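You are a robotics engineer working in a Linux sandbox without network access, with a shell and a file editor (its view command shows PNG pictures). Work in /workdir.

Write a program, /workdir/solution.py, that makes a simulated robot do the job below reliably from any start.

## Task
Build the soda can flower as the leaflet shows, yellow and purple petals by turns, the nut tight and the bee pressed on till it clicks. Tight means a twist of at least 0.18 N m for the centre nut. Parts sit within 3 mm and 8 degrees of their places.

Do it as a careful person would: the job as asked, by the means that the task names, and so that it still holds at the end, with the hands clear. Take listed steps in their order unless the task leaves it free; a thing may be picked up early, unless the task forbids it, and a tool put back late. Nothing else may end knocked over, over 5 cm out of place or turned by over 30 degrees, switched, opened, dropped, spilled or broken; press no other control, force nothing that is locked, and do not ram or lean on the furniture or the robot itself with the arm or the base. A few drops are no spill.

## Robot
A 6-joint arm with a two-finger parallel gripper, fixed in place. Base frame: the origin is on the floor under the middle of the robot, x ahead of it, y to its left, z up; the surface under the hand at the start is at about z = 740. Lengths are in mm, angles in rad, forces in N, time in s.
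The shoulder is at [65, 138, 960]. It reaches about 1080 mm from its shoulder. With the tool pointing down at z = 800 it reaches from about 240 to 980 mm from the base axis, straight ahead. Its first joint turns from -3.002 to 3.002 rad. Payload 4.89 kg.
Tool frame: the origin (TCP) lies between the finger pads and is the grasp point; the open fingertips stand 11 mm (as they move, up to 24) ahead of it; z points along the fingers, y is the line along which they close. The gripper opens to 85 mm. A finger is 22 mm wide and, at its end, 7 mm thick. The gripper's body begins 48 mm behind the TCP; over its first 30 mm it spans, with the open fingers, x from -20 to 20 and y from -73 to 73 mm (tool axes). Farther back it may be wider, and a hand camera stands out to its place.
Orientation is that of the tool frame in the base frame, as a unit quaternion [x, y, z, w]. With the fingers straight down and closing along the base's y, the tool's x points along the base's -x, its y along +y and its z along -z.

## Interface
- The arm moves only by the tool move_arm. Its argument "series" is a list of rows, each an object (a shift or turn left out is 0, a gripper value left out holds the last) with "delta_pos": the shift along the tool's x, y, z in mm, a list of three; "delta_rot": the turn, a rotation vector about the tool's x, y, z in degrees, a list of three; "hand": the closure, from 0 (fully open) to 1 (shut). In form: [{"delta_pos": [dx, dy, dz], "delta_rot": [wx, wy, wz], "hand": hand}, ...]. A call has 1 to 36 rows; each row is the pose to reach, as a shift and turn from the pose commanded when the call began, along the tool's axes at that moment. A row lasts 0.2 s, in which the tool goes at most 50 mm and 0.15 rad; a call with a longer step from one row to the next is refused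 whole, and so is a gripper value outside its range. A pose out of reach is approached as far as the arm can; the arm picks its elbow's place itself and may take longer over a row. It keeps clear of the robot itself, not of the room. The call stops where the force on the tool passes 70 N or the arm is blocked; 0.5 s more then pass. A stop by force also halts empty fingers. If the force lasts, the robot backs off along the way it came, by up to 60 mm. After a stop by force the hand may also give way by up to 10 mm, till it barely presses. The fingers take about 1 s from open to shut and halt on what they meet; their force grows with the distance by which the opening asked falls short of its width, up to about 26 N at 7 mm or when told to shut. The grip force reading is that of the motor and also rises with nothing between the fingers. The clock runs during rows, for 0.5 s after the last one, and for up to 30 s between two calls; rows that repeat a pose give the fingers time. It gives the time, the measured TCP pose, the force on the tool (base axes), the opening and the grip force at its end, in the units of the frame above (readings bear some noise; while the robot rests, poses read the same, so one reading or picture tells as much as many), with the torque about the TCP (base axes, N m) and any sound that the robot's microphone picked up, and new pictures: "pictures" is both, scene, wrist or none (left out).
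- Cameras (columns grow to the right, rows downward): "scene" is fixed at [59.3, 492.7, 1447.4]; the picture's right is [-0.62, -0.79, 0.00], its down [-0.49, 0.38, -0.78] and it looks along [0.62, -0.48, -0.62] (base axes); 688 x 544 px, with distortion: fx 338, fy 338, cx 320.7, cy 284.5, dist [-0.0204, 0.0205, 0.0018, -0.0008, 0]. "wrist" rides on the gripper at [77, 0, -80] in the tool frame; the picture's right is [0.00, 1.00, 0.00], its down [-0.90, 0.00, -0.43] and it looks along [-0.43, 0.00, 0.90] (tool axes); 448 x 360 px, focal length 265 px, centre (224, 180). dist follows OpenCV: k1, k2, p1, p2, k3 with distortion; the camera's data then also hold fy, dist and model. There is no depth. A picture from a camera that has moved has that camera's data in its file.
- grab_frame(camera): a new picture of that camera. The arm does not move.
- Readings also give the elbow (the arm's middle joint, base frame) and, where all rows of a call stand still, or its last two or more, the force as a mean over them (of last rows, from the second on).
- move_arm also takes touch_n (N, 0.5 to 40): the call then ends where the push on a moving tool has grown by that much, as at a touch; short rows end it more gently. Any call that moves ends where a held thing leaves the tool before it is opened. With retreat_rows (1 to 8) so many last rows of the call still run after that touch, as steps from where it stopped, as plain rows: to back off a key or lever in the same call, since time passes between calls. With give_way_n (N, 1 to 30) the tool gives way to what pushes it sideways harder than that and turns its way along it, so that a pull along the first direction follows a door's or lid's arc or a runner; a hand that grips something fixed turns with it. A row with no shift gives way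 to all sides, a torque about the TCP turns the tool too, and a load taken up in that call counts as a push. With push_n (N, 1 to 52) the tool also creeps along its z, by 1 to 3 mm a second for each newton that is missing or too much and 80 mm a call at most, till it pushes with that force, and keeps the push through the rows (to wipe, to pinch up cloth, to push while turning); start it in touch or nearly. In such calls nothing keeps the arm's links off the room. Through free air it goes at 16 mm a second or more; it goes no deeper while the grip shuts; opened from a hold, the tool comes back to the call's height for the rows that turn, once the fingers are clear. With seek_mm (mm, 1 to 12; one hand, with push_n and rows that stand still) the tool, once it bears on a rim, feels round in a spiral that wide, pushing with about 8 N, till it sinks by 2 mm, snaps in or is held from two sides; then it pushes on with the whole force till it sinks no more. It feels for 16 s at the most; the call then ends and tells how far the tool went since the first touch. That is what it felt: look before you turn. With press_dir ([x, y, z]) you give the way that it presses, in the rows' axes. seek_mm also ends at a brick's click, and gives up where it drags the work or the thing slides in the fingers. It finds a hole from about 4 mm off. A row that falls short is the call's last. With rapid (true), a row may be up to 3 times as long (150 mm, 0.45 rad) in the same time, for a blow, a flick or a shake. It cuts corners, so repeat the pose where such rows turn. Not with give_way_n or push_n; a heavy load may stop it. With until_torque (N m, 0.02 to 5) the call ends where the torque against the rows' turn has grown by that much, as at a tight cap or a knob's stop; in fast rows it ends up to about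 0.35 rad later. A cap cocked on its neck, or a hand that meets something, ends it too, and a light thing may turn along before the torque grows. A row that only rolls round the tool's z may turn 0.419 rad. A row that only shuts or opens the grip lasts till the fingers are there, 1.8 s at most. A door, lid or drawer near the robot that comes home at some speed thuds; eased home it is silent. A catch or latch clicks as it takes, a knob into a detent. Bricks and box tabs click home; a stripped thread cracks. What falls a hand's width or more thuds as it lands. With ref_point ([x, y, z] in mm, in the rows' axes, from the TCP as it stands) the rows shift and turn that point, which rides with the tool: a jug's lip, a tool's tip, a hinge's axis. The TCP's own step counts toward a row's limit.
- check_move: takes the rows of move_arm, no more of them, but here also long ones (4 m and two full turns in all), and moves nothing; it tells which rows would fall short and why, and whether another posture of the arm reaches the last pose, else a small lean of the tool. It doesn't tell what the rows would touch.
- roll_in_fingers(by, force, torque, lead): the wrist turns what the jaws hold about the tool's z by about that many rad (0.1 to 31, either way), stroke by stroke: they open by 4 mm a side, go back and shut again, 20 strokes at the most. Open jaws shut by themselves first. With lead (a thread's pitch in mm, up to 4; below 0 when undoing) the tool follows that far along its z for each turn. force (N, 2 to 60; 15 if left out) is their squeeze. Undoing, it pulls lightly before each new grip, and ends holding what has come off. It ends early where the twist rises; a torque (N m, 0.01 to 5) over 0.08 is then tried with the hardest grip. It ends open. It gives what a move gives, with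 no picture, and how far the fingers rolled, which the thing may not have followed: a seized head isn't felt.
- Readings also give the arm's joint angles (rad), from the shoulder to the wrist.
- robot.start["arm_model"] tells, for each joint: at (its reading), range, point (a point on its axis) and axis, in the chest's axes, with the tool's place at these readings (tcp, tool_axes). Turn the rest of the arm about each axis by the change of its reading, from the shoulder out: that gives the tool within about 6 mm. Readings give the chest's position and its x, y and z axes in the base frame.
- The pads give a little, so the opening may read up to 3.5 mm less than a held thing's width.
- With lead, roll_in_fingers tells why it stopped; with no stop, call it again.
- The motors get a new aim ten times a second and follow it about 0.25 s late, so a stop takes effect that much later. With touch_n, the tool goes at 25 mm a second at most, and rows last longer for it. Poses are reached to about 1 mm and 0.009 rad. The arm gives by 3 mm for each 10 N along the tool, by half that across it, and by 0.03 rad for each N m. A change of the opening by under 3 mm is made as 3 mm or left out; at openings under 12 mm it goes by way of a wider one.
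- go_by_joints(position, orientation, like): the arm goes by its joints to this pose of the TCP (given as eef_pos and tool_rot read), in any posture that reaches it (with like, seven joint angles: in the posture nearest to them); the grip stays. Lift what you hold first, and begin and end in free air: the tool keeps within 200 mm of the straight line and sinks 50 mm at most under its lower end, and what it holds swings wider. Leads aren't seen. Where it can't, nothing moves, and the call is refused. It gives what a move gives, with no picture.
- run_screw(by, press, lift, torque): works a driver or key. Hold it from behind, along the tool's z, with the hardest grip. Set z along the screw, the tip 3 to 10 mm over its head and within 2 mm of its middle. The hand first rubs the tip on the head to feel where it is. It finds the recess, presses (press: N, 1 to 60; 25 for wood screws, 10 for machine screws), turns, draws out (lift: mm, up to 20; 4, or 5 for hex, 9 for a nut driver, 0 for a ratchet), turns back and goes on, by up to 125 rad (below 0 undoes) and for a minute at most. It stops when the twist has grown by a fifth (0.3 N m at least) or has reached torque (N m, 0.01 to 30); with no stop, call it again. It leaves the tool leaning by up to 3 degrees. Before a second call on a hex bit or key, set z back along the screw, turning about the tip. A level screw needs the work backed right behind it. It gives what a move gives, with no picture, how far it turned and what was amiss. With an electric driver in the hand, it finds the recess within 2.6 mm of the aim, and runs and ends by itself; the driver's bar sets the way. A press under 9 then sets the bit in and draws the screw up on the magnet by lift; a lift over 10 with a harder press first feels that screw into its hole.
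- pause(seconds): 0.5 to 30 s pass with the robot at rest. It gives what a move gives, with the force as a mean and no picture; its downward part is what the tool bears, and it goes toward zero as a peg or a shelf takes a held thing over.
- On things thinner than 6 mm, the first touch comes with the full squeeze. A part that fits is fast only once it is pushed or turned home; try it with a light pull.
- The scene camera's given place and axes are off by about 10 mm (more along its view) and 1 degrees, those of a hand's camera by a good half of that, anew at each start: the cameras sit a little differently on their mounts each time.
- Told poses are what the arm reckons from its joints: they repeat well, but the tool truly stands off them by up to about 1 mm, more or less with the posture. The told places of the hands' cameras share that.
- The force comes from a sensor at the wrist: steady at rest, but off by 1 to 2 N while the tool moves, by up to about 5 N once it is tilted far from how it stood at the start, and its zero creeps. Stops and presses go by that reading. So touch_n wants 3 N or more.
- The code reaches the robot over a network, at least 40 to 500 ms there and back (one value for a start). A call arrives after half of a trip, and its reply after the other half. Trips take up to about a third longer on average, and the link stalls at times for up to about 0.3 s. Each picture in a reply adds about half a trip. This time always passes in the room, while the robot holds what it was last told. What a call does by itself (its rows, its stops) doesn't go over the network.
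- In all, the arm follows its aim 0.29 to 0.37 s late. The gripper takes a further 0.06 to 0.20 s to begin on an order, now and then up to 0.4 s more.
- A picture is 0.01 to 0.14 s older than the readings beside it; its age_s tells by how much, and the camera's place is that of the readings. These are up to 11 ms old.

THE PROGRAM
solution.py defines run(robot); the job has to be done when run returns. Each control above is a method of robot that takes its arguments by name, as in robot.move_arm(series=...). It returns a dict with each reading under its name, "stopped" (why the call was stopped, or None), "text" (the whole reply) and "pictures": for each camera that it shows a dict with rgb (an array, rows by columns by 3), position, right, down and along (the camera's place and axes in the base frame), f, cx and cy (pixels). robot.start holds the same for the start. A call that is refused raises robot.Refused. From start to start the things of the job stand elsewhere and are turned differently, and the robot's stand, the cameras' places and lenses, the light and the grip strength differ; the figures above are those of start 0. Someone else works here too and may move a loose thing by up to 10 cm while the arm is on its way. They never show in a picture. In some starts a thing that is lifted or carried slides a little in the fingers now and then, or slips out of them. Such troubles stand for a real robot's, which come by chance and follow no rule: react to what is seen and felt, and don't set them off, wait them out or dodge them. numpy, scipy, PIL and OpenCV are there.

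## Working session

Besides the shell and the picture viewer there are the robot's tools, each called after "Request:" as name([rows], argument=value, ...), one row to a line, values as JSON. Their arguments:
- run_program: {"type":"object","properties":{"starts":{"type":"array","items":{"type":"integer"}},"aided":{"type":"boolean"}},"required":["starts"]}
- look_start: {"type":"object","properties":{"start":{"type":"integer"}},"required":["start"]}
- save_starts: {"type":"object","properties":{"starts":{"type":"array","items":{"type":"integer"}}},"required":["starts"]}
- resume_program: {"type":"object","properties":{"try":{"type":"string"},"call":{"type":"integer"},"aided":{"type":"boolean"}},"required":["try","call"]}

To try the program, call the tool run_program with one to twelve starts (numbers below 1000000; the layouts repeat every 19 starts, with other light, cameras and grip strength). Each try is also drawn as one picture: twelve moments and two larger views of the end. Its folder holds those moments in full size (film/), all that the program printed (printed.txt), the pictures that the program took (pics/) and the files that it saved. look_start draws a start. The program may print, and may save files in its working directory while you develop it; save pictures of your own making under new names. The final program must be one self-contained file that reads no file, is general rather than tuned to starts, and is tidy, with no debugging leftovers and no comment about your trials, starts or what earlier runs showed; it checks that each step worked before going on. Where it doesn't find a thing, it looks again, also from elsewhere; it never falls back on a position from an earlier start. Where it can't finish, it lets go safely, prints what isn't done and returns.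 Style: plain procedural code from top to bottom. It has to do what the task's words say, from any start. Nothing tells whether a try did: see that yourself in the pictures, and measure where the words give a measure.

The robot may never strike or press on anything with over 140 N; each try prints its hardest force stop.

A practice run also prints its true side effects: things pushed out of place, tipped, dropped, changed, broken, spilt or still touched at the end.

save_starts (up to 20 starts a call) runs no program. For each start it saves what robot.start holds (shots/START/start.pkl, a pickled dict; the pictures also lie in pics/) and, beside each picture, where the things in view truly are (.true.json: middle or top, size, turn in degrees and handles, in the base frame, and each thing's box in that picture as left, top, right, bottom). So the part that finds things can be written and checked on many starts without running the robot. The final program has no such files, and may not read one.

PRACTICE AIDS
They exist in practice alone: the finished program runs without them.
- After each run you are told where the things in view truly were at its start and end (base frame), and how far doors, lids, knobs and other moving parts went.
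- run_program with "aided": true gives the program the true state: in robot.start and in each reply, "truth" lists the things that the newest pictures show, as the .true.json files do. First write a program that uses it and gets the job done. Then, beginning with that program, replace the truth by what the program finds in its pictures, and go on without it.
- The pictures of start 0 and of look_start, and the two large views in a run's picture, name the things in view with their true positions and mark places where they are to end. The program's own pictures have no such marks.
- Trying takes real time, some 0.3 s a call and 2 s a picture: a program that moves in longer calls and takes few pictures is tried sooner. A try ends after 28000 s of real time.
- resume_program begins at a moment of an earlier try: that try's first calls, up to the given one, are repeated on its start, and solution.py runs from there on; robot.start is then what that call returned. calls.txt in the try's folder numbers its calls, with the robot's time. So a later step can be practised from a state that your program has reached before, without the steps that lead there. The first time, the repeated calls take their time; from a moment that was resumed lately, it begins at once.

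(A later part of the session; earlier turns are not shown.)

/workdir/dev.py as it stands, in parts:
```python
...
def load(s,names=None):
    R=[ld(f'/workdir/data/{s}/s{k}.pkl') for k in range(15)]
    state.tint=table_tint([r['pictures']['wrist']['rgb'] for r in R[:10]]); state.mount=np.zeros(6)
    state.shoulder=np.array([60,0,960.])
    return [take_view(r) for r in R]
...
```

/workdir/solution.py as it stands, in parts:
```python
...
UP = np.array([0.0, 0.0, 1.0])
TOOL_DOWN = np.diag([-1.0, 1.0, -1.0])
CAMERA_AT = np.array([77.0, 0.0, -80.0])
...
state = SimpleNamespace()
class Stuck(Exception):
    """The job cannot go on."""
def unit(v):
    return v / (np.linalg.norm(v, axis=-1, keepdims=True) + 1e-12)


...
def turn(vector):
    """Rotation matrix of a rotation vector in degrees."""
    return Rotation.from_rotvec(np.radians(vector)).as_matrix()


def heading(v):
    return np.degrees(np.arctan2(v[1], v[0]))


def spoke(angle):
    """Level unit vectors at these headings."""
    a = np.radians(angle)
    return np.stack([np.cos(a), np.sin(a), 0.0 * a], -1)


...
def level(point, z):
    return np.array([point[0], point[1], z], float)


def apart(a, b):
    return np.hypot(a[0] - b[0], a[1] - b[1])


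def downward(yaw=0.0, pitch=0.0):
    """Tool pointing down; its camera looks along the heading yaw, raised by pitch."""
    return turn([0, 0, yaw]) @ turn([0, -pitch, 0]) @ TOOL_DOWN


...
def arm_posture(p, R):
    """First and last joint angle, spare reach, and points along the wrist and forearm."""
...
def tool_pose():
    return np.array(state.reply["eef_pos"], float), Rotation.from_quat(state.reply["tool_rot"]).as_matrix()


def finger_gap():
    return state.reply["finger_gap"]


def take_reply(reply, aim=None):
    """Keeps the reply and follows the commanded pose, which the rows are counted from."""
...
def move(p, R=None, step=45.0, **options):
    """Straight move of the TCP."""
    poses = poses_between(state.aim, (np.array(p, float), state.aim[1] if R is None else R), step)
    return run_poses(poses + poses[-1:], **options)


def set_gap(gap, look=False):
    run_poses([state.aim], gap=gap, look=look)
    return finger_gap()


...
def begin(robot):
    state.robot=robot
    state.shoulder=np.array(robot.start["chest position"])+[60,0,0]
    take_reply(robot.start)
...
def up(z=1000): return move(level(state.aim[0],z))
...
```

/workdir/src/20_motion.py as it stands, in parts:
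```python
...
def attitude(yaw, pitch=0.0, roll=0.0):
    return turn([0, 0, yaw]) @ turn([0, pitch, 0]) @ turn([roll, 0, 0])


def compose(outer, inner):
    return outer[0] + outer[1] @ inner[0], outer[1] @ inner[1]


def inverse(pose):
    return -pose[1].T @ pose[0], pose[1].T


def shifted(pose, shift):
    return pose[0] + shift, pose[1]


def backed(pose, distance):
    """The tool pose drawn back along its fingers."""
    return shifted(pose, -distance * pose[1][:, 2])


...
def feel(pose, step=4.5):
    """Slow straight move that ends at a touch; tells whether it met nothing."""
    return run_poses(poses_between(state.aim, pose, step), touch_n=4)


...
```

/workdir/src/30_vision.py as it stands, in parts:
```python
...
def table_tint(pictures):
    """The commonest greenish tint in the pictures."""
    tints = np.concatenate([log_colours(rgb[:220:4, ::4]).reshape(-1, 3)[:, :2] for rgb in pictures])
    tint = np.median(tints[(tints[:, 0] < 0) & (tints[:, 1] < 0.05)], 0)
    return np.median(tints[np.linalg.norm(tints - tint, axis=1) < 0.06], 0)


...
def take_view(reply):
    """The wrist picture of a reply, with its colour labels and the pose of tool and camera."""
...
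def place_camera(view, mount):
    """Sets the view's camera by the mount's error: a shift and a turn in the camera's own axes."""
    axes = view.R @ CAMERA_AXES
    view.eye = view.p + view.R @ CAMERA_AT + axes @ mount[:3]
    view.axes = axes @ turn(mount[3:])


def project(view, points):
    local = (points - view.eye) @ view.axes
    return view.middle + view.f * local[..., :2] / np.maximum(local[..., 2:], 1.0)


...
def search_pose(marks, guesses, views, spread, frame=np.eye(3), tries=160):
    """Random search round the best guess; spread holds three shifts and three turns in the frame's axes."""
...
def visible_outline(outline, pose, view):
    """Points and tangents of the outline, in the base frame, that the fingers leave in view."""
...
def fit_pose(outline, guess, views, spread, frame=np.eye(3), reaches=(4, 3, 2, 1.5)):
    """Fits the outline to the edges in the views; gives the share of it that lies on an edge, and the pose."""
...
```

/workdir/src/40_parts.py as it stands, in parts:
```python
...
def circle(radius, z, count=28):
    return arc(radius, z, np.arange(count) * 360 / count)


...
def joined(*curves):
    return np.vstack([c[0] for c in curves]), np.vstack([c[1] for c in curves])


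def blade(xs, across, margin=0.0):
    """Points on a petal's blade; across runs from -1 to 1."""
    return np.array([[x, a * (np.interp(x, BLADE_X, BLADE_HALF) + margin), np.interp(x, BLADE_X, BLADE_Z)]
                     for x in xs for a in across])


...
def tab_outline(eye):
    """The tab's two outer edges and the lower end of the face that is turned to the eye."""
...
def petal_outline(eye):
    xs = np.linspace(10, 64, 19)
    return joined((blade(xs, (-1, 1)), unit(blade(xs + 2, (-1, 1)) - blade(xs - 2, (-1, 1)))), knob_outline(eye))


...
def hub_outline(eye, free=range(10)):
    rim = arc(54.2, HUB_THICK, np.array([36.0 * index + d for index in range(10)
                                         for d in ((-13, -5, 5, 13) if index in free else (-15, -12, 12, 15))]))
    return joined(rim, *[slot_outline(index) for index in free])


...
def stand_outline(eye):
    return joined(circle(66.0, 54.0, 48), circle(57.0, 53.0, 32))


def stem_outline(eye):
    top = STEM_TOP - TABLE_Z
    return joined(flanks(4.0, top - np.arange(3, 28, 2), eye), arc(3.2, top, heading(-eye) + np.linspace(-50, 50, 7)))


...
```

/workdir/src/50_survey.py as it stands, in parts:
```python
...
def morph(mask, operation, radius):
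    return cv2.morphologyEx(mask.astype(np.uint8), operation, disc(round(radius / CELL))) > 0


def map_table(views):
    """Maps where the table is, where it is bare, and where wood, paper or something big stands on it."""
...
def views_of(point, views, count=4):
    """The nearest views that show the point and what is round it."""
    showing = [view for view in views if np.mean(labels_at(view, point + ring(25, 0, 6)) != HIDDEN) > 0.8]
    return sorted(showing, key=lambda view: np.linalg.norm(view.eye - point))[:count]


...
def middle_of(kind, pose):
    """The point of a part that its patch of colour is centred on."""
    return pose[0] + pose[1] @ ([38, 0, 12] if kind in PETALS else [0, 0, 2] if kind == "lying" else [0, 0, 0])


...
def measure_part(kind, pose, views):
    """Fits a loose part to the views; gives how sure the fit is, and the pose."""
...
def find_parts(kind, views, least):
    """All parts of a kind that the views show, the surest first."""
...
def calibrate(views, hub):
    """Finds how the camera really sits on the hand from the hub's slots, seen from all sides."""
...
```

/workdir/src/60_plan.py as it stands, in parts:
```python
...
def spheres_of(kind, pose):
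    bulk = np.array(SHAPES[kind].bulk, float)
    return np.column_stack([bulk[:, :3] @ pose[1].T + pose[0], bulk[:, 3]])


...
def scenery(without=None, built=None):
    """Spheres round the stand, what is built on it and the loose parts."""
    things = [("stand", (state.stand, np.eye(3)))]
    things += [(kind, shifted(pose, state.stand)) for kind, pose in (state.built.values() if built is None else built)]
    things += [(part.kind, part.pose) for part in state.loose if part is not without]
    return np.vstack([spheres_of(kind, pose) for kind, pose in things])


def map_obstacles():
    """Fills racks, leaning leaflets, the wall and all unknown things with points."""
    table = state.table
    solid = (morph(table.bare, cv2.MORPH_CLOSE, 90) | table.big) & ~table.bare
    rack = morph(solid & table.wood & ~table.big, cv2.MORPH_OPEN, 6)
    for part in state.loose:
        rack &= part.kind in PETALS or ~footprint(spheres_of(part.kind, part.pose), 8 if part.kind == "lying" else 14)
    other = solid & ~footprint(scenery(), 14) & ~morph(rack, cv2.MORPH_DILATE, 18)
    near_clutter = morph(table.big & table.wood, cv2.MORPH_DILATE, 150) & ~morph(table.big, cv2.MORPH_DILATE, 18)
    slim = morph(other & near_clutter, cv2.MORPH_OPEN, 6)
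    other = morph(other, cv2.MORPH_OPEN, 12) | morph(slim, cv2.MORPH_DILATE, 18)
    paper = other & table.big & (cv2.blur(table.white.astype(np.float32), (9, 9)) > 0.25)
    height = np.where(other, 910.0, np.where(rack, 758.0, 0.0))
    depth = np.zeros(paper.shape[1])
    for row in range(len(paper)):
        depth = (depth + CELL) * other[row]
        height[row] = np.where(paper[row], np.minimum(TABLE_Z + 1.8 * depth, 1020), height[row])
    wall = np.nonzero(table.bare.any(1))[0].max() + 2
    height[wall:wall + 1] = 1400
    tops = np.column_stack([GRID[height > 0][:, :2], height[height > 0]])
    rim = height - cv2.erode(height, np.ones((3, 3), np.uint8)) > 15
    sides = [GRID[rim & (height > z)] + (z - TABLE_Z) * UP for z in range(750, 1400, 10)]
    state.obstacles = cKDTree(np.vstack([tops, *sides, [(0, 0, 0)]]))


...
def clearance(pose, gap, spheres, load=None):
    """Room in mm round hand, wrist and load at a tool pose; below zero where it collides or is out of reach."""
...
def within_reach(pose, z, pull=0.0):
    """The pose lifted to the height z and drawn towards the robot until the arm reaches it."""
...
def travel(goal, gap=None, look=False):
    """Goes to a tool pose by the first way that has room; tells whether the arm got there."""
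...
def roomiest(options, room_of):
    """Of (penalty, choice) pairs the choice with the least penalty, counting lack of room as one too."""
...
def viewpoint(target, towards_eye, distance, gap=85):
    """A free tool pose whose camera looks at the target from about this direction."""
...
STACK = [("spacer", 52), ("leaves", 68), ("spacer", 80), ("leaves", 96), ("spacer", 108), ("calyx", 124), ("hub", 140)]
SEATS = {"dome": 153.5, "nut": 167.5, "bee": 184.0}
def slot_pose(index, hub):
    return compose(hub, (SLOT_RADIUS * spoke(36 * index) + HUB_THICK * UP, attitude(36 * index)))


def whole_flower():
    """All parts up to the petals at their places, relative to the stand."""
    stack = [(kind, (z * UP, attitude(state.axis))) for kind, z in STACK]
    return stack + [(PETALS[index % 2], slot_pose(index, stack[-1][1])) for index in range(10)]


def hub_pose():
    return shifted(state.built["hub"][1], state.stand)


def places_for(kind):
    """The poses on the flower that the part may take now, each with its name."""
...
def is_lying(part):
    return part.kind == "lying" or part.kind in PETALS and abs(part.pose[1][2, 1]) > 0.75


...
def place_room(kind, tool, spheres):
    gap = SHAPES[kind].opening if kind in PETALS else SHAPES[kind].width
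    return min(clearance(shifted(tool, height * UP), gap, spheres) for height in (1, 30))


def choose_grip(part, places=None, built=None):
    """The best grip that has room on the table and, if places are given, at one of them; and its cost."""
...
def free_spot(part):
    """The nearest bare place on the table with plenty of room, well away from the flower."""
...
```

View /workdir/v/a.png

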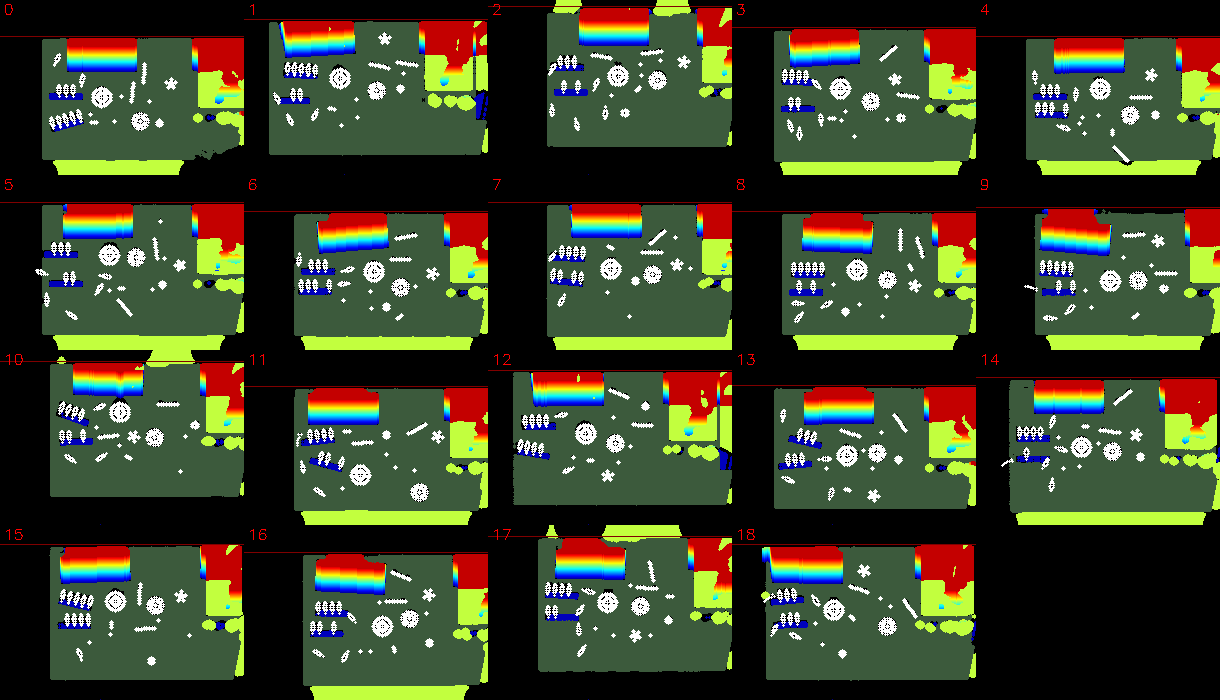

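```bash
cd /workdir && python3 - <<'E'
p='src/60_plan.py'; s=open(p).read()
s=s.replace("""    solid = (morph(table.bare, cv2.MORPH_CLOSE, 90) | table.big) & ~table.bare
""","""    solid = table.top & ~table.bare
""")
s=s.replace("""    slim = morph(other & near_clutter, cv2.MORPH_OPEN, 6)
""","""    slim = morph(other & near_clutter & morph(table.top, cv2.MORPH_ERODE, 48), cv2.MORPH_OPEN, 6)
""")
open(p,'w').write(s)
E
cat > src/70_actions.py <<'E'
# ---------------------------------------------------------------- looking

SURVEY = ([(410, y, -12) for y in (280, 80, -120, -320, -520)] + [(570, y, -12) for y in (-520, -320, -120, 80, 280)]
          + [(690, 280, 3), (700, 80, 3), (700, -120, 3), (690, -320, 3), (660, -520, 8)])


class Setback(Exception):
    """A step did not work, or a thing is not where it was; a new look round may help."""


def go(pose, gap=None, look=False):
    """Travels to the pose; gives the view from there if asked for."""
    if not travel(pose, gap, look):
        raise Setback("the arm stopped on its way")
    return take_view(state.reply) if look else None


def look_from(target, towards_eye, distance, gap=85):
    pose = viewpoint(target, towards_eye, distance, gap)
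    return [go(pose, gap, look=True)] if pose else []


def rise():
    """Draws the hand up, clear of all that is on the table."""
    move(backed(state.aim, 30), step=15)
    move(within_reach(state.aim, 1060))


def look_round():
    """Takes pictures of the whole table from above."""
    rise()
    replies = []
    for x, y, pitch in SURVEY:
        R = downward(0, pitch)
        if move((np.array([x, y, 1130.0]) - R @ CAMERA_AT, R), gap=85, look=True):
            replies.append(state.reply)
    if state.tint is None:
        state.tint = table_tint([reply["pictures"]["wrist"]["rgb"] for reply in replies[:10]])
    return [take_view(reply) for reply in replies]


def flower_spheres():
    return np.vstack([np.zeros((0, 4))] + [spheres_of(kind, shifted(pose, state.stand)) for kind, pose in state.built.values()])


def blank_out(view, spheres):
    for sphere in spheres:
        depth = (sphere[:3] - view.eye) @ view.axes[:, 2]
        if depth > 40:
            middle = [int(v) for v in project(view, sphere[:3])]
            cv2.circle(view.labels, middle, int(view.f * (sphere[3] + 5) / depth), HIDDEN, -1)


def still_needed(kind):
    return NEEDED[kind] - sum(built == kind for built, _ in state.built.values())


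def take_stock(views):
    """Finds the loose parts in the views."""
    for view in views:
        blank_out(view, flower_spheres())
    state.loose = []
    for kind in NEEDED:
        if kind != "stand" and still_needed(kind):
            state.loose += find_parts(kind, views, 0.55)[:still_needed(kind)]
    missing = sum(map(still_needed, PETALS)) - sum(part.kind in PETALS for part in state.loose)
    if missing:
        lying = find_parts("lying", views, 0.3)
        state.loose += [part for part in lying if all(apart(part.pose[0], other.pose[0]) > 20 for other in state.loose)][:missing]


def get_bearings():
    """Maps the table, calibrates the camera and finds the stand and the parts."""
    views = look_round()
    for calibrated in (False, True):
        map_table(views)
        stands, hubs = find_parts("stand", views, 0.4), find_parts("hub", views, 0.4)
        if not stands or not hubs:
            raise Setback("the stand or the hub is not in sight")
        state.stand = level(stands[0].pose[0], TABLE_Z)
        take_stock(views)
        map_obstacles()
        if not calibrated:
            middle = hubs[0].pose[0] + HUB_THICK * UP
            close = [view for side in (-90, 0, 90)
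                     for view in look_from(middle, UP - 0.45 * spoke(heading(middle) + side), 190)]
            count, error = calibrate(close + views_of(middle, views, 5), hubs[0])
            if count < 5 or error > 0.6:
                raise Setback("the camera is not calibrated")
            for view in views:
                place_camera(view, state.mount)
    state.axis = arm_posture(state.stand + 200 * UP, downward())[0] + 18


def unblocked(outline, pose, spheres):
    """The outline without the points that the spheres hide from the eye."""
    centres = (spheres[:, :3] - pose[0]) @ pose[1]

    def seen(eye):
        points, tangents = outline(eye)
        offsets = centres - points[:, None]
        along = (offsets * unit(eye - points)[:, None]).sum(2)
        free = ~((along > spheres[:, 3]) & ((offsets ** 2).sum(2) - along ** 2 < spheres[:, 3] ** 2)).any(1)
        return points[free], tangents[free]

    return seen


def track_flower(views):
    """Follows the stand, or the hub once it is on; tells whether the views show it."""
    spheres = flower_spheres()
    if state.load:
        spheres = np.vstack([spheres, spheres_of(state.load.kind, compose((views[0].p, views[0].R), state.load.held))])
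    if "hub" not in state.built:
        guess = state.stand, np.eye(3)
        outline = unblocked(lambda eye: joined(stand_outline(eye), stem_outline(eye)), guess, spheres)
        share, pose = fit_pose(outline, guess, views, [3, 3, 0.3, 0.01, 0.01, 0.01])
    else:
        free = [index for index in range(10) if index not in state.built]
        guess = hub_pose()
        outline = unblocked(lambda eye: hub_outline(eye, free), guess, spheres[spheres[:, 2] > guess[0][2] + 9])
        share, pose = fit_pose(outline, guess, views, [3, 3, 0.4, 0.3, 0.3, 4], reaches=(6, 4, 3, 2, 1.5))
    if share < 0.45:
        return False
    state.stand = level(pose[0], TABLE_Z)
    if "hub" in state.built:
        hub = (pose[0][2] - TABLE_Z) * UP, attitude(heading(pose[1][:, 0]))
        state.built["hub"] = "hub", hub
        state.built.update({index: (PETALS[index % 2], slot_pose(index, hub)) for index in range(10) if index not in free})
    return True


def find_flower():
    """Looks for the stand, or the hub once it is on, from two sides."""
    kind = "hub" if "hub" in state.built else "stand"
    target = level(state.stand, 894 if kind == "hub" else 850)
    towards = heading(state.stand)
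    views = [view for side in (-50, 50)
             for view in look_from(target, UP - 0.5 * spoke(towards + side), 190 if kind == "hub" else 250)]
    if not views:
        raise Stuck("the stand cannot be looked at")
    if kind == "hub":
        p, R = hub_pose()
        guesses = [(p, turn([0, 0, yaw]) @ R) for yaw in np.arange(-18, 18, 2.0)]
        _, pose = search_pose(SHAPES["hub"].marks[:2], guesses, views, [1, 1, 0, 0, 0, 1])
        state.built["hub"] = "hub", shifted(pose, -state.stand)
    else:
        guesses = [(state.stand + [x, y, 0], np.eye(3)) for x in range(-120, 121, 6) for y in range(-120, 121, 6)]
        state.stand = search_pose(SHAPES["stand"].marks, guesses, views, [3, 3, 0, 0, 0, 0])[1][0]
    if not track_flower(views):
        raise Setback("the " + kind + " is not where it was")


def recheck(part, views):
    """Measures a loose part anew in close views."""
    spread = [2, 2, 2, 3, 3, 3] if part.kind in PETALS else [2.5, 2.5, 0, 0, 0, 3 if SHAPES[part.kind].period else 0]
    _, pose = search_pose(SHAPES[part.kind].marks, [part.pose], views, spread)
    part.score, part.pose = measure_part(part.kind, pose, views)
    if part.score < 0.4:
        raise Setback("the " + part.kind + " is not where it was")


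def check_hold(part, view):
    """Measures how the part sits in the fingers."""
    tool = view.p, view.R
    if part.kind in PETALS:
        outline, spread = lambda eye: joined(petal_outline(eye), tab_outline(eye)), [1.5, 0.4, 1.0, 0.5, 3, 3]
    else:
        outline, spread = SHAPES[part.kind].outline, [1.5, 0.3, 0.7, 0.3, 1.5, 2 if part.kind in ("hub", "bee") else 0.01]
    share, pose = fit_pose(outline, compose(tool, part.held), [view], spread, view.R, reaches=(4, 3, 2, 1.5))
    if share > 0.45:
        part.held = compose(inverse(tool), pose)
    return share


# ---------------------------------------------------------------- handling

def pick_up(part, places=None):
    """Looks closely at the part, grips it and lifts it."""
    shape = SHAPES[part.kind]
    grip, _ = choose_grip(part, places)
    if grip is None:
        raise Stuck("the " + part.kind + " cannot be gripped where it lies")
    views = []
    if part.kind in PETALS:
        side = part.pose[1][:, 1] * np.sign((state.aim[0] - part.pose[0]) @ part.pose[1][:, 1])
        views += look_from(middle_of(part.kind, part.pose), UP + 0.8 * side, 170)
    tool = compose(part.pose, grip)
    wide = 60 if part.kind in PETALS and clearance(backed(tool, 60), 60, scenery(part)) > 0 else shape.opening
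    views.append(go(backed(tool, 60), wide, look=True))
    recheck(part, views)
    grip, _ = choose_grip(part, places)
    if grip is None:
        raise Stuck("the " + part.kind + " cannot be gripped where it lies")
    go(backed(compose(part.pose, grip), 60), shape.opening)
    if not move(backed(compose(part.pose, grip), 22), step=20, look=True):
        raise Setback("the hand met something over the " + part.kind)
    recheck(part, views + [take_view(state.reply)])
    if not feel(compose(part.pose, grip)):
        raise Setback("the fingers met something at the " + part.kind)
    gap = set_gap(48 if part.kind == "dome" else 0)
    if abs(gap - shape.width) > 2.5:
        set_gap(shape.opening)
        raise Setback("the fingers missed the " + part.kind)
    p, R = compose(inverse(tool_pose()), part.pose)
    part.held = p - [0, p[1] - inverse(grip)[0][1], 0], R
    state.loose.remove(part)
    state.load = part
    out = part.pose[1][:, 2] if part.kind in PETALS and not is_lying(part) else UP
    if not (move(shifted(state.aim, 16 * out), step=5) and move(within_reach(state.aim, state.aim[0][2] + 30), step=15)):
        raise Setback("the " + part.kind + " did not come along")


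def holding_at(pose):
    """The tool pose that holds the load at this pose."""
    return compose(pose, inverse(state.load.held))


def best_place(places, height):
    """Of the named poses the one that the hand reaches with most ease."""
    spheres = scenery()
    options = []
    for name, pose in places:
        tool = holding_at(shifted(pose, height * UP))
        options.append((abs(arm_posture(*tool)[1] - arm_posture(*state.aim)[1]) / 30 + abs(arm_posture(*tool)[1]) / 60, (name, pose)))
    place, _ = roomiest(options, lambda place: place_room(state.load.kind, holding_at(shifted(place[1], height * UP)), spheres))
    if place is None:
        raise Setback("there is no room to place the " + state.load.kind)
    return place


def let_go(gap, clear):
    """Opens the fingers and draws them straight back."""
    set_gap(gap)
    state.load = None
    return move(backed(state.aim, clear), step=8, look=True)


def put_down(spot):
    """Sets the load on the table, a petal with its knob up."""
    part = state.load
    if part.kind in PETALS:
        roll = np.degrees(np.arctan2(part.held[1][2, 1], -part.held[1][2, 2]))
        rolls = [0] if abs(roll) < 30 else [-np.sign(roll) * angle for angle in (20, 30)]
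        turns = [attitude(yaw, 22 if r == 0 else 12, r) for yaw in range(0, 360, 30) for r in rolls]
        hull = np.vstack([blade(BLADE_X, (-1, 1)), [(x, y, -12) for x in (-4.7, 4.7) for y in (-2.2, 2.2)]])
        poses = [(level(spot - middle_of(part.kind, (0, R)), TABLE_Z + 1.5 - (hull @ R[2]).min()), R) for R in turns]
    else:
        poses = [(spot + UP, attitude(yaw)) for yaw in range(0, 360, 30)]
    _, pose = best_place(list(enumerate(poses)), 0)
    go(holding_at(shifted(pose, 40 * UP)))
    move(holding_at(shifted(pose, 12 * UP)), step=15)
    feel(holding_at(pose))
    let_go(SHAPES[part.kind].opening, 40)
    part.pose = (level(pose[0], TABLE_Z + 12.8), attitude(heading(pose[1][:, 0]), 22)) if part.kind in PETALS else shifted(pose, -UP)
    state.loose.append(part)


def line_up(place_now, height):
    """Holds the load this high over its place, by what the camera shows of both."""
    part = state.load
    view = go(holding_at(shifted(place_now(), height * UP)), look=True)
    if abs(finger_gap() - SHAPES[part.kind].width) > 2.5:
        raise Setback("the " + part.kind + " has slipped")
    check_hold(part, view)
    if not track_flower([view]):
        raise Setback("the flower is not where it was")


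def thread(part, depth):
    """Leads the held part over the stem until its underside is at this height or it meets something."""
    _, (_, R) = best_place(places_for(part.kind), 0)
    line_up(lambda: (level(state.stand, STEM_TOP), R), 22)
    for offset in (0, 1.8, -1.8, 3.4, -3.4):
        top = level(state.stand, STEM_TOP) + offset * unit(level(state.aim[1][:, 0], 0))
        move(holding_at((top + 4 * UP, R)), step=10)
        feel(holding_at((level(top, depth), R)))
        reached = compose(tool_pose(), part.held)[0][2]
        if reached < STEM_TOP - 4:
            return reached, R
        move(holding_at((top + 4 * UP, R)), step=4)
    raise Setback("the " + part.kind + " did not go onto the stem")


def stack_ring(part, name, seat):
    """Slides a spacer, a collar, the hub or the dome down the stem."""
    depth = max(TABLE_Z + seat + (3 if name == "dome" else 1.5), 892 - part.held[0][2])
    reached, R = thread(part, depth)
    state.built[name] = part.kind, (seat * UP, R)
    let_go(SHAPES[part.kind].width + (5 if name == "dome" else 12), STEM_TOP + 35 - state.aim[0][2])


def set_petal(part):
    """Puts the held petal's tab into a free slot of its colour."""
    index, _ = best_place(places_for(part.kind), 0)
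    line_up(lambda: slot_pose(index, hub_pose()), 22)
    line_up(lambda: slot_pose(index, hub_pose()), 15)
    seat = slot_pose(index, hub_pose())
    move(holding_at(shifted(seat, 13.5 * UP)), step=3)
    feel(holding_at(shifted(seat, 1.2 * UP)), step=2)
    if compose(tool_pose(), part.held)[0][2] > seat[0][2] + 6:
        move(holding_at(shifted(seat, 22 * UP)), step=4)
        raise Setback("the petal did not go into its slot")
    state.built[index] = part.kind, shifted(seat, -state.stand)
    let_go(SHAPES[part.kind].opening, 30)


def screw_nut(part):
    """Runs the nut down the thread until it is tight."""
    thread(part, TABLE_Z + SEATS["nut"])
    state.built["nut"] = "nut", (SEATS["nut"] * UP, np.eye(3))
    state.load = None
    for _ in range(6):
        reply = take_reply(state.robot.roll_in_fingers(by=20, force=20, torque=0.22, lead=1.25))
        if "rose to the torque" in (reply["stopped"] or ""):
            break
    else:
        raise Stuck("the nut does not get tight")
    move(backed(state.aim, 45), step=10, look=True)


def press_bee(part):
    """Presses the bee's cap onto the stem's end until it clicks."""
    _, R = thread(part, TABLE_Z + SEATS["bee"])
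    for _ in range(10):
        move(shifted(state.aim, -2 * UP), step=2)
        if "snap" in state.reply["text"] or "click" in state.reply["text"] or abs(state.reply["wrist_force"][2]) > 45:
            break
    state.built["bee"] = "bee", (SEATS["bee"] * UP, R)
    let_go(SHAPES["bee"].opening, 45)


E
cat > src/80_run.py <<'E'
# ---------------------------------------------------------------- the job

def next_step():
    """The name and kind of the first part that the leaflet still asks for."""
    steps = [("hub" if kind == "hub" else kind + str(seat), kind) for kind, seat in STACK]
    steps += [(index, colour) for first, colour in enumerate(PETALS) for index in range(first, 10, 2)]
    steps += [(kind, kind) for kind in SEATS]
    return next((step for step in steps if step[0] not in state.built), None)


def clear_the_way():
    """Moves one part that the finished flower would overhang; tells whether there was one."""
    for part in state.loose:
        if part.kind in (*PETALS, *SEATS) and apart(part.pose[0], state.stand) < 230 and not getattr(part, "moved", False):
            if choose_grip(part, None, whole_flower())[1] > choose_grip(part)[1] + 14:
                spot = free_spot(part)
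                pick_up(part)
                put_down(spot)
                part.moved = True
                return True
    return False


def do_step(name, kind):
    parts = [part for part in state.loose if part.kind == kind]
    if not parts:
        raise Setback("no " + kind + " is in sight")
    places = places_for(kind)
    part = min(parts, key=lambda part: choose_grip(part)[1] + 0.01 * apart(part.pose[0], state.stand))
    pick_up(part, places)
    if kind in PETALS:
        set_petal(part)
    elif kind == "nut":
        screw_nut(part)
    elif kind == "bee":
        press_bee(part)
    else:
        stack_ring(part, name, SEATS["dome"] if kind == "dome" else STACK[len(state.built)][1])
        if kind == "hub":
            find_flower()


def recover():
    """Frees the hand and looks at everything afresh."""
    if state.load and finger_gap() > 8:
        rise()
        put_down(free_spot(state.load))
    state.load = None
    if state.axis is None:
        get_bearings()
    else:
        take_stock(look_round())
    find_flower()


def build():
    setbacks, lost = 0, True
    while next_step():
        try:
            if lost:
                recover()
                lost = False
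            if state.built or not clear_the_way():
                do_step(*next_step())
        except Setback as setback:
            print("Setback:", setback)
            setbacks, lost = setbacks + 1, True
            if setbacks > 5:
                raise Stuck(setback)


def run(robot):
    state.robot, state.shoulder = robot, np.array(robot.start["chest position"]) + [60, 0, 0]
    state.mount, state.tint, state.axis, state.built, state.loose, state.load = np.zeros(6), None, None, {}, [], None
    take_reply(robot.start)
    try:
        build()
        print("The flower is built.")
    except Stuck as trouble:
        print("Not done from the", next_step()[1], "on:", trouble)
    rise()
E
cat > src/x_dev.py <<'E'


# ---- development wrapper
import pickle as _pk, time as _tm, os as _os, copy as _cp, traceback as _tb
_L = SimpleNamespace(n=0, fit=0, f=None, truth={})
def _log(*a):
    if _L.f is None: _L.f = open('log.txt', 'w')
    print(*a, file=_L.f, flush=True)
def _r(v, d=1): return '(' + ' '.join(('%.' + str(d) + 'f') % x for x in np.ravel(v)) + ')'
def _ypr(R): return Rotation.from_matrix(R).as_euler('ZYX', degrees=True)
def _ps(pose): return _r(pose[0]) + _r(_ypr(pose[1]))
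class _Robot:
    def __init__(s, r): s.r = r; s.start = r.start; s.Refused = r.Refused
    def __getattr__(s, name):
        def call(**k):
            rep = getattr(s.r, name)(**k); _L.n += 1
            heard = [l for l in rep['text'].split('\n') if l.startswith('heard')]
            st = (rep['stopped'] or '')[:110]
            if st.startswith('the force on the tool changed'): st = 'TOUCH'
            R = Rotation.from_quat(rep['tool_rot']).as_matrix() @ TOOL_DOWN
            _log('    #%d %.0fs' % (_L.n, rep['time_s']), name[:4], 'T' if 'touch_n' in k else '', _r(rep['eef_pos']), _r(_ypr(R), 0), 'F', _r(rep['wrist_force']), 'g', rep['finger_gap'], 'PIC' if rep.get('pictures') else '', st, *heard)
            if rep.get('pictures'):
                q = dict(rep); q['pictures'] = {'wrist': dict(rep['pictures']['wrist'])}
                q['pictures']['wrist']['rgb'] = cv2.imencode('.png', q['pictures']['wrist']['rgb'])[1]
                q['mount'], q['tint'] = state.mount, state.tint
                _pk.dump(q, open('r%03d.pkl' % _L.n, 'wb'))
            _L.last = rep
            return rep
        return call
def _wrap(name, before=None, after=None):
    f = globals()[name]
    def g(*a, **k):
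        if before: before(*a, **k)
        out = f(*a, **k)
        if after: after(out, *a, **k)
        return out
    globals()[name] = g
def _tv(out, reply): out.n = _L.n if reply is _L.last else -1; out.truth = reply.get('truth', [])
_wrap('take_view', after=_tv)
def _near(views, p):
    T = [t for v in views for t in getattr(v, 'truth', [])]
    if not T: return ''
    t = min(T, key=lambda t: np.linalg.norm(np.array(t['centre']) - p))
    return 'truth %s %s yaw %s tilt %s' % (t['name'][:8], _r(t['centre']), t.get('yaw'), t.get('tilt')) if np.linalg.norm(np.array(t['centre']) - p) < 60 else ''
def _fp(out, outline, guess, views, *a, **k):
    if getattr(_L, 'quiet', 0): return
    _L.last_fit = out
    _pk.dump([(v.n, project(v, visible_outline(outline, out[1], v)[0])) for v in views], open('f%03d_%d.pkl' % (_L.n, _L.fit), 'wb')); _L.fit += 1
    _log('   fit%d' % (_L.fit - 1), 'share %.2f' % out[0], _ps(out[1]), 'moved', _r(out[1][0] - guess[0]), _r(Rotation.from_matrix(out[1][1] @ guess[1].T).as_rotvec(degrees=True)))
_wrap('fit_pose', after=_fp)
def _q(d):
    def f(*a, **k): _L.quiet = getattr(_L, 'quiet', 0) + d
    return f
for _n in ('find_parts', 'calibrate'): _wrap(_n, _q(1), _q(-1))
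_wrap('calibrate', after=lambda out, *a: _log('  calib', out, _r(state.mount, 2)))
_wrap('take_stock', after=lambda out, *a: _log('  stock', *['%s%s%.2f' % (p.kind[:3], _r(p.pose[0], 0), p.score) for p in state.loose]))
_wrap('recheck', after=lambda out, part, views: _log('  recheck %.2f' % part.score, _near(views, middle_of(part.kind, part.pose))))
_wrap('check_hold', lambda part, v: _log('  held before', _ps((part.held[0], TOOL_DOWN @ part.held[1]))), lambda out, part, v: _log('  held after ', _ps((part.held[0], TOOL_DOWN @ part.held[1]))))
_wrap('track_flower', after=lambda out, views: _log('  track', out, _r(state.stand), _near(views, level(state.stand, 890 if 'hub' in state.built else 837))))
def _ck():
    _pk.dump({k: v for k, v in vars(state).items() if k not in ('robot', 'reply')}, open('ck%03d.pkl' % _L.n, 'wb'))
_wrap('do_step', lambda name, kind: (_log('STEP', name, kind, '#%d' % _L.n), _ck()))
_wrap('pick_up', lambda part, *a: _log(' pick', part.kind, _ps(part.pose)))
for _n in ('put_down', 'recover', 'find_flower', 'thread', 'set_petal', 'let_go'): _wrap(_n, lambda *a, _n=_n: _log(' ' + _n))
_print = print
def print(*a, **k):
    _print(*a, **k)
    if 'file' not in k: _log('PRINT', *a)
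_run = run
def run(robot):
    try: _run(_Robot(robot))
    except Exception: _log(_tb.format_exc()); _print(_tb.format_exc()[-600:])
    _print('calls', _L.n, 'time', _L.last['time_s'])
E
cat > build.sh <<'E'
#!/bin/bash
cd /workdir; cat src/[0-9]*.py > solution.py; [ "$1" = dev ] && cat src/x_dev.py >> solution.py; python3 -c "import ast;ast.parse(open('solution.py').read())"; wc -l solution.py
E
chmod +x build.sh; ./build.sh dev
```

```text
1398 solution.py
```

Request:
run_program(starts=[8,4,6], aided=true)

```text
start 8: the program ran to its end; ended at 1151 s after 431 calls; force stops 0; side effects: none; picture: runs/018_start8/film.png
truly, at the start (base frame, mm): stem stand middle [657.0, -150.0, 837.0], turned 91.0 degrees; bamboo spacer middle [450.0, -165.0, 748.0], turned 148.0 degrees; collar with leaves middle [792.0, -527.0, 747.0], turned -162.0 degrees; bamboo spacer middle [500.0, -326.0, 748.0], turned -83.0 degrees; collar with leaves middle [839.0, -411.0, 747.0], turned 0.0 degrees; bamboo spacer middle [377.0, -300.0, 748.0], turned 44.0 degrees; five-pointed calyx middle [563.0, -500.0, 748.0], turned -82.0 degrees; slotted hub middle [597.0, -332.0, 753.0], turned -100.0 degrees; can bottom dome middle [408.0, -79.0, 748.0], turned 156.0 degrees; yellow petal middle [376.0, 196.0, 743.0], turned 142.0 degrees; yellow petal middle [554.0, 197.0, 761.0], turned 0.0 degrees; yellow petal middle [457.0, 203.0, 743.0], turned 91.0 degrees; yellow petal middle [554.0, 113.0, 761.0], turned 0.0 degrees; yellow petal middle [447.0, 35.0, 743.0], turned -62.0 degrees; purple petal middle [663.0, 230.0, 761.0], turned 0.0 degrees; purple petal middle [663.0, 188.0, 761.0], turned 0.0 degrees
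truly, at the end (base frame, mm): stem stand middle [656.0, -150.0, 837.0], turned 89.0 degrees; collar with leaves middle [657.0, -151.0, 843.0], turned 172.0 degrees; collar with leaves middle [656.0, -150.0, 815.0], turned -9.0 degrees; slotted hub middle [656.0, -151.0, 893.0], turned -86.0 degrees; can bottom dome middle [656.0, -151.0, 902.0], turned 170.0 degrees; yellow petal middle [583.0, -133.0, 894.0], turned 166.0 degrees; yellow petal middle [727.0, -123.0, 894.0], turned 22.0 degrees; yellow petal middle [651.0, -75.0, 894.0], turned 94.0 degrees; yellow petal middle [738.0, -184.0, 754.0], turned 74.0 degrees; yellow petal middle [616.0, -216.0, 894.0], turned -122.0 degrees; purple petal middle [607.0, -93.0, 894.0], turned 130.0 degrees; purple petal middle [347.0, -248.0, 754.0], turned 34.0 degrees; purple petal middle [662.0, -227.0, 894.0], turned -86.0 degrees; purple petal middle [730.0, -170.0, 894.0], turned -14.0 degrees; purple petal middle [666.0, -116.0, 827.0], turned -135.0 degrees; centre nut middle [656.0, -150.0, 915.0], turned -71.0 degrees
Setback: the petal did not go into its slot
Setback: the petal did not go into its slot
Setback: the bee did not go onto the stem
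The flower is built.
calls 431 time 1150.8

start 4: the program ran to its end; ended at 1037 s after 434 calls; force stops 0; side effects: flower purple0 is still touched; picture: runs/018_start4/film.png
truly, at the start (base frame, mm): stem stand middle [693.0, -144.0, 837.0], turned 83.0 degrees; bamboo spacer middle [532.0, -134.0, 748.0], turned -162.0 degrees; collar with leaves middle [301.0, -270.0, 747.0], turned 49.0 degrees; bamboo spacer middle [524.0, -38.0, 748.0], turned 160.0 degrees; collar with leaves middle [642.0, -391.0, 747.0], turned 92.0 degrees; bamboo spacer middle [485.0, -20.0, 748.0], turned 130.0 degrees; five-pointed calyx middle [779.0, -450.0, 748.0], turned -16.0 degrees; slotted hub middle [536.0, -324.0, 753.0], turned 83.0 degrees; can bottom dome middle [538.0, -476.0, 748.0], turned -124.0 degrees; yellow petal middle [572.0, 230.0, 761.0], turned -2.0 degrees; yellow petal middle [571.0, 188.0, 761.0], turned -2.0 degrees; yellow petal middle [569.0, 146.0, 761.0], turned -2.0 degrees; yellow petal middle [463.0, 79.0, 743.0], turned -109.0 degrees; yellow petal middle [567.0, 62.0, 761.0], turned -2.0 degrees; purple petal middle [761.0, 248.0, 743.0], turned 4.0 degrees; purple petal middle [679.0, 197.0, 761.0], turned 0.0 degrees
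truly, at the end (base frame, mm): stem stand middle [693.0, -144.0, 837.0], turned 83.0 degrees; bamboo spacer middle [692.0, -144.0, 800.0], turned -113.0 degrees; collar with leaves middle [693.0, -144.0, 842.0], turned 175.0 degrees; bamboo spacer middle [692.0, -144.0, 828.0], turned 162.0 degrees; collar with leaves middle [693.0, -144.0, 814.0], turned 179.0 degrees; slotted hub middle [693.0, -144.0, 892.0], turned 58.0 degrees; can bottom dome middle [538.0, -476.0, 748.0], turned -124.0 degrees; yellow petal middle [603.0, -146.0, 754.0], turned -82.0 degrees; yellow petal middle [498.0, -52.0, 754.0], turned -95.0 degrees; yellow petal middle [767.0, -163.0, 894.0], turned -14.0 degrees; yellow petal middle [547.0, -140.0, 754.0], turned 98.0 degrees; yellow petal middle [698.0, -220.0, 894.0], turned -86.0 degrees; purple petal middle [623.0, -172.0, 1032.0], turned -158.0 degrees; purple petal middle [654.0, -209.0, 894.0], turned -120.0 degrees; purple petal middle [789.0, -322.0, 754.0], turned -53.0 degrees; purple petal middle [693.0, 63.0, 754.0], turned -117.0 degrees
Setback: the leaves did not go onto the stem
Setback: the leaves is not where it was
Setback: the leaves did not go onto the stem
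Setback: the leaves is not where it was
Setback: the petal did not go into its slot
Setback: the petal did not go into its slot
Not done from the purple on: the petal did not go into its slot
calls 434 time 1036.8

start 6: the program ran to its end; ended at 814 s after 380 calls; force stops 0; side effects: none; picture: runs/018_start6/film.png
truly, at the start (base frame, mm): stem stand middle [648.0, -180.0, 837.0], turned 92.0 degrees; bamboo spacer middle [561.0, -431.0, 748.0], turned -9.0 degrees; collar with leaves middle [722.0, -337.0, 747.0], turned -89.0 degrees; bamboo spacer middle [427.0, -166.0, 748.0], turned -77.0 degrees; collar with leaves middle [856.0, -370.0, 747.0], turned -79.0 degrees; bamboo spacer middle [528.0, -159.0, 748.0], turned -115.0 degrees; five-pointed calyx middle [635.0, -533.0, 748.0], turned -90.0 degrees; slotted hub middle [553.0, -340.0, 753.0], turned -11.0 degrees; can bottom dome middle [436.0, -252.0, 748.0], turned -75.0 degrees; yellow petal middle [558.0, 257.0, 761.0], turned 1.0 degrees; yellow petal middle [559.0, 215.0, 761.0], turned 1.0 degrees; yellow petal middle [560.0, 173.0, 761.0], turned 1.0 degrees; yellow petal middle [575.0, -1.0, 743.0], turned 98.0 degrees; yellow petal middle [561.0, 89.0, 761.0], turned 1.0 degrees; purple petal middle [722.0, 270.0, 743.0], turned 173.0 degrees; purple petal middle [679.0, 197.0, 761.0], turned 0.0 degrees
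truly, at the end (base frame, mm): stem stand middle [648.0, -180.0, 837.0], turned 92.0 degrees; collar with leaves middle [648.0, -180.0, 814.0], turned -9.0 degrees; collar with leaves middle [648.0, -180.0, 842.0], turned 172.0 degrees; bamboo spacer middle [648.0, -180.0, 800.0], turned -81.0 degrees; slotted hub middle [648.0, -180.0, 892.0], turned 21.0 degrees; can bottom dome middle [433.0, -259.0, 748.0], turned -63.0 degrees; yellow petal middle [599.0, -122.0, 894.0], turned 130.0 degrees; yellow petal middle [577.0, -207.0, 894.0], turned -160.0 degrees; yellow petal middle [652.0, -256.0, 896.0], turned -86.0 degrees; yellow petal middle [628.0, -173.0, 907.0], turned -142.0 degrees; yellow petal middle [759.0, -123.0, 754.0], turned 81.0 degrees; purple petal middle [475.0, 231.0, 754.0], turned 113.0 degrees; purple petal middle [537.0, -379.0, 754.0], turned -120.0 degrees; purple petal middle [719.0, -153.0, 894.0], turned 21.0 degrees; purple petal middle [733.0, -216.0, 754.0], turned 164.0 degrees; purple petal middle [442.0, -237.0, 754.0], turned -57.0 degrees
Setback: the petal did not go into its slot
Setback: the arm stopped on its way
Setback: no purple is in sight
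Setback: no purple is in sight
Setback: no purple is in sight
Setback: no purple is in sight
Not done from the purple on: no purple is in sight
calls 380 time 814.3
```

```bash
cd /workdir && ls runs/018_start8 | head -5 && sed -n 1,400p runs/018_start8/log.txt | grep -v "PIC  *$" | cut -c1-170 | sed -n 1,75p
```

```text
calls.txt
ck022.pkl
ck034.pkl
ck046.pkl
ck058.pkl
 recover
    #1 1s move  (331.8 -284.3 1063.6) (0 0 0) F (-0.2 -0.3 -0.9) g 85.1  
    #2 3s move  (331.8 -284.3 1063.6) (0 0 0) F (-0.2 0.1 -0.6) g 85.1  
  stock hub(595 -329 740)1.00 spa(498 -323 740)1.00 spa(375 -297 740)1.00 spa(448 -162 740)0.99 lea(790 -524 740)0.91 lea(836 -408 740)0.89 cal(560 -494 740)0.93 dom(406 
  calib (7, np.float64(0.22309071963863786)) (-2.55 0.67 1.07 -0.13 0.01 -0.03)
  stock hub(596 -332 740)1.00 spa(450 -164 740)1.00 spa(500 -325 740)1.00 spa(377 -300 740)1.00 lea(792 -526 740)0.91 lea(838 -411 740)0.88 cal(562 -496 740)0.93 dom(407 
 find_flower
   fit0 share 0.79 (656.1 -150.1 739.8)(-0.0 0.0 0.0) moved (-0.2 -0.2 -0.2) (0.0 0.0 -0.0)
  track True (656.1 -150.1 740.0) truth stem sta (657.0 -150.0 837.0) yaw 91.0 tilt 0
STEP spacer52 spacer #22
 pick spacer (449.7 -164.2 740.0)(-0.0 -0.0 0.0)
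   fit1 share 1.00 (449.9 -164.1 740.0)(-0.0 0.0 0.0) moved (0.6 -0.4 -0.0) (0.0 0.0 -0.0)
  recheck 1.00 truth bamboo s (450.0 -165.0 748.0) yaw 148.0 tilt 0
    #24 69s move  (450.3 -163.0 829.0) (-36 -0 0) F (0.2 0.1 0.2) g 33.7  
   fit2 share 0.99 (449.9 -164.1 740.0)(-0.0 0.0 0.0) moved (0.8 -0.7 0.0) (-0.0 0.0 -0.0)
  recheck 0.99 truth bamboo s (450.0 -165.0 748.0) yaw 148.0 tilt 0
    #26 72s move T (449.8 -163.9 768.2) (-36 -0 0) F (0.1 0.2 0.0) g 33.7  
    #27 74s move  (449.8 -163.9 768.3) (-36 -0 0) F (0.0 -0.2 0.1) g 16.7  
    #28 76s move  (449.8 -164.0 784.3) (-36 -0 0) F (0.2 -0.3 -0.6) g 16.7  
    #29 78s move  (450.1 -164.0 814.1) (-36 0 0) F (0.3 0.4 -0.6) g 16.7  
 thread
  held before (-0.2 0.0 28.3)(35.6 0.1 -0.1)
   fit3 share 0.75 (657.4 -150.6 955.3)(15.3 0.4 0.3) moved (-0.0 0.0 -0.2) (0.2 0.6 0.0)
  held after  (-0.1 -0.0 28.5)(35.6 0.7 0.3)
   fit4 share 0.70 (656.5 -150.1 739.9)(-0.0 -0.0 -0.0) moved (0.4 0.0 -0.1) (-0.0 -0.0 -0.0)
  track True (656.5 -150.1 740.0) truth stem sta (657.0 -150.0 837.0) yaw 91.0 tilt 0
    #31 82s move  (656.5 -150.5 966.1) (-20 -1 -0) F (0.0 0.2 0.0) g 16.7  
    #32 86s move T (656.5 -150.5 892.1) (-20 -1 -0) F (-0.2 -0.1 0.4) g 16.7  
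 let_go
    #33 88s move  (656.4 -150.4 892.0) (-20 -1 -0) F (-0.3 0.0 0.3) g 28.8  
STEP leaves68 leaves #34
 pick leaves (838.0 -410.8 740.0)(1.1 -0.0 0.0)
   fit5 share 0.98 (838.6 -410.6 740.0)(0.1 -0.0 0.0) moved (0.7 0.0 0.0) (-0.0 -0.0 -0.0)
  recheck 0.99 truth collar w (839.0 -411.0 747.0) yaw 0.0 tilt 0
    #36 95s move  (839.0 -410.3 827.0) (0 0 0) F (-0.2 0.1 0.0) g 34.0  
   fit6 share 0.82 (838.7 -410.7 740.0)(-0.9 -0.0 -0.0) moved (0.5 0.3 0.0) (-0.0 -0.0 -0.0)
  recheck 0.91 truth collar w (839.0 -411.0 747.0) yaw 0.0 tilt 0
    #38 99s move T (838.7 -410.8 767.8) (-1 -0 -0) F (0.0 0.0 0.2) g 34.0  
    #39 100s move  (838.7 -410.9 768.1) (-1 -0 -0) F (0.0 0.0 0.5) g 18.0  
    #40 102s move  (839.0 -410.8 783.8) (-1 -0 -0) F (-0.2 0.3 -0.2) g 18.0  
    #41 104s move  (838.6 -410.8 814.3) (-1 -0 -0) F (-0.2 0.2 -0.3) g 18.0  
 thread
  held before (0.1 0.0 28.1)(0.1 0.2 0.1)
   fit7 share 0.59 (655.1 -150.7 956.0)(-8.6 0.2 0.1) moved (-0.3 0.0 -0.2) (0.0 0.3 -0.0)
  held after  (0.5 -0.0 28.3)(0.1 0.5 0.1)
   fit8 share 0.75 (656.6 -150.5 739.9)(-0.0 0.0 -0.0) moved (0.1 -0.4 -0.1) (-0.0 0.0 -0.0)
  track True (656.6 -150.5 740.0) truth stem sta (657.0 -150.0 837.0) yaw 91.0 tilt 0
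    #43 109s move  (656.2 -151.2 966.9) (-9 -0 0) F (0.1 0.3 0.4) g 18.0  
    #44 113s move T (656.5 -150.6 892.3) (-9 -1 -0) F (0.0 -0.2 0.0) g 18.0  
 let_go
    #45 114s move  (656.5 -150.6 892.4) (-9 -1 -0) F (0.3 -0.1 0.1) g 30.1  
STEP spacer80 spacer #46
 pick spacer (500.1 -325.4 739.9)(0.0 0.0 0.0)
   fit9 share 1.00 (500.2 -325.4 739.8)(0.0 0.0 0.0) moved (0.5 -0.6 -0.0) (0.0 0.0 0.0)
  recheck 1.00 truth bamboo s (500.0 -326.0 748.0) yaw -83.0 tilt 0
    #48 122s move  (499.5 -325.6 829.1) (-48 0 0) F (0.3 0.2 0.2) g 34.0  
   fit10 share 0.93 (500.2 -325.3 739.8)(0.0 0.0 0.0) moved (0.4 -1.0 -0.0) (0.0 0.0 0.0)
  recheck 0.97 truth bamboo s (500.0 -326.0 748.0) yaw -83.0 tilt 0
    #50 126s move T (500.3 -325.0 769.1) (-48 0 0) F (0.4 0.3 0.0) g 34.0  
    #51 128s move  (500.4 -325.0 769.3) (-48 0 0) F (0.3 0.6 0.5) g 16.7  
    #52 130s move  (500.4 -325.1 784.6) (-48 0 0) F (0.1 0.1 -0.2) g 16.7  
    #53 131s move  (500.5 -325.0 814.3) (-48 0 0) F (0.0 0.3 -0.8) g 16.7  
 thread
  held before (-0.1 0.0 29.5)(47.9 0.0 0.0)
   fit11 share 0.72 (657.4 -150.5 955.7)(27.1 0.2 0.8) moved (0.2 -0.1 -0.1) (0.2 0.5 0.0)
  held after  (-0.3 0.0 29.5)(47.9 0.4 0.4)
   fit12 share 0.85 (656.4 -150.2 739.9)(-0.0 -0.0 -0.0) moved (-0.2 0.3 -0.1) (-0.0 -0.0 -0.0)
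  track True (656.4 -150.2 740.0) truth stem sta (657.0 -151.0 837.0) yaw 91.0 tilt 0
    #55 136s move  (656.0 -150.9 967.3) (-21 -1 0) F (-0.2 0.4 -0.1) g 16.7  
    #56 140s move T (656.4 -150.5 892.1) (-21 -1 0) F (0.3 0.5 -0.1) g 16.4  
 let_go
    #57 142s move  (656.4 -150.5 892.1) (-21 -1 0) F (0.0 0.7 -0.2) g 28.8  
STEP leaves96 leaves #58
 pick leaves (791.8 -525.9 740.0)(17.2 0.0 0.0)
   fit13 share 0.82 (792.2 -526.5 740.0)(16.4 0.0 0.0) moved (0.4 0.1 0.0) (-0.0 0.0 -0.0)
```

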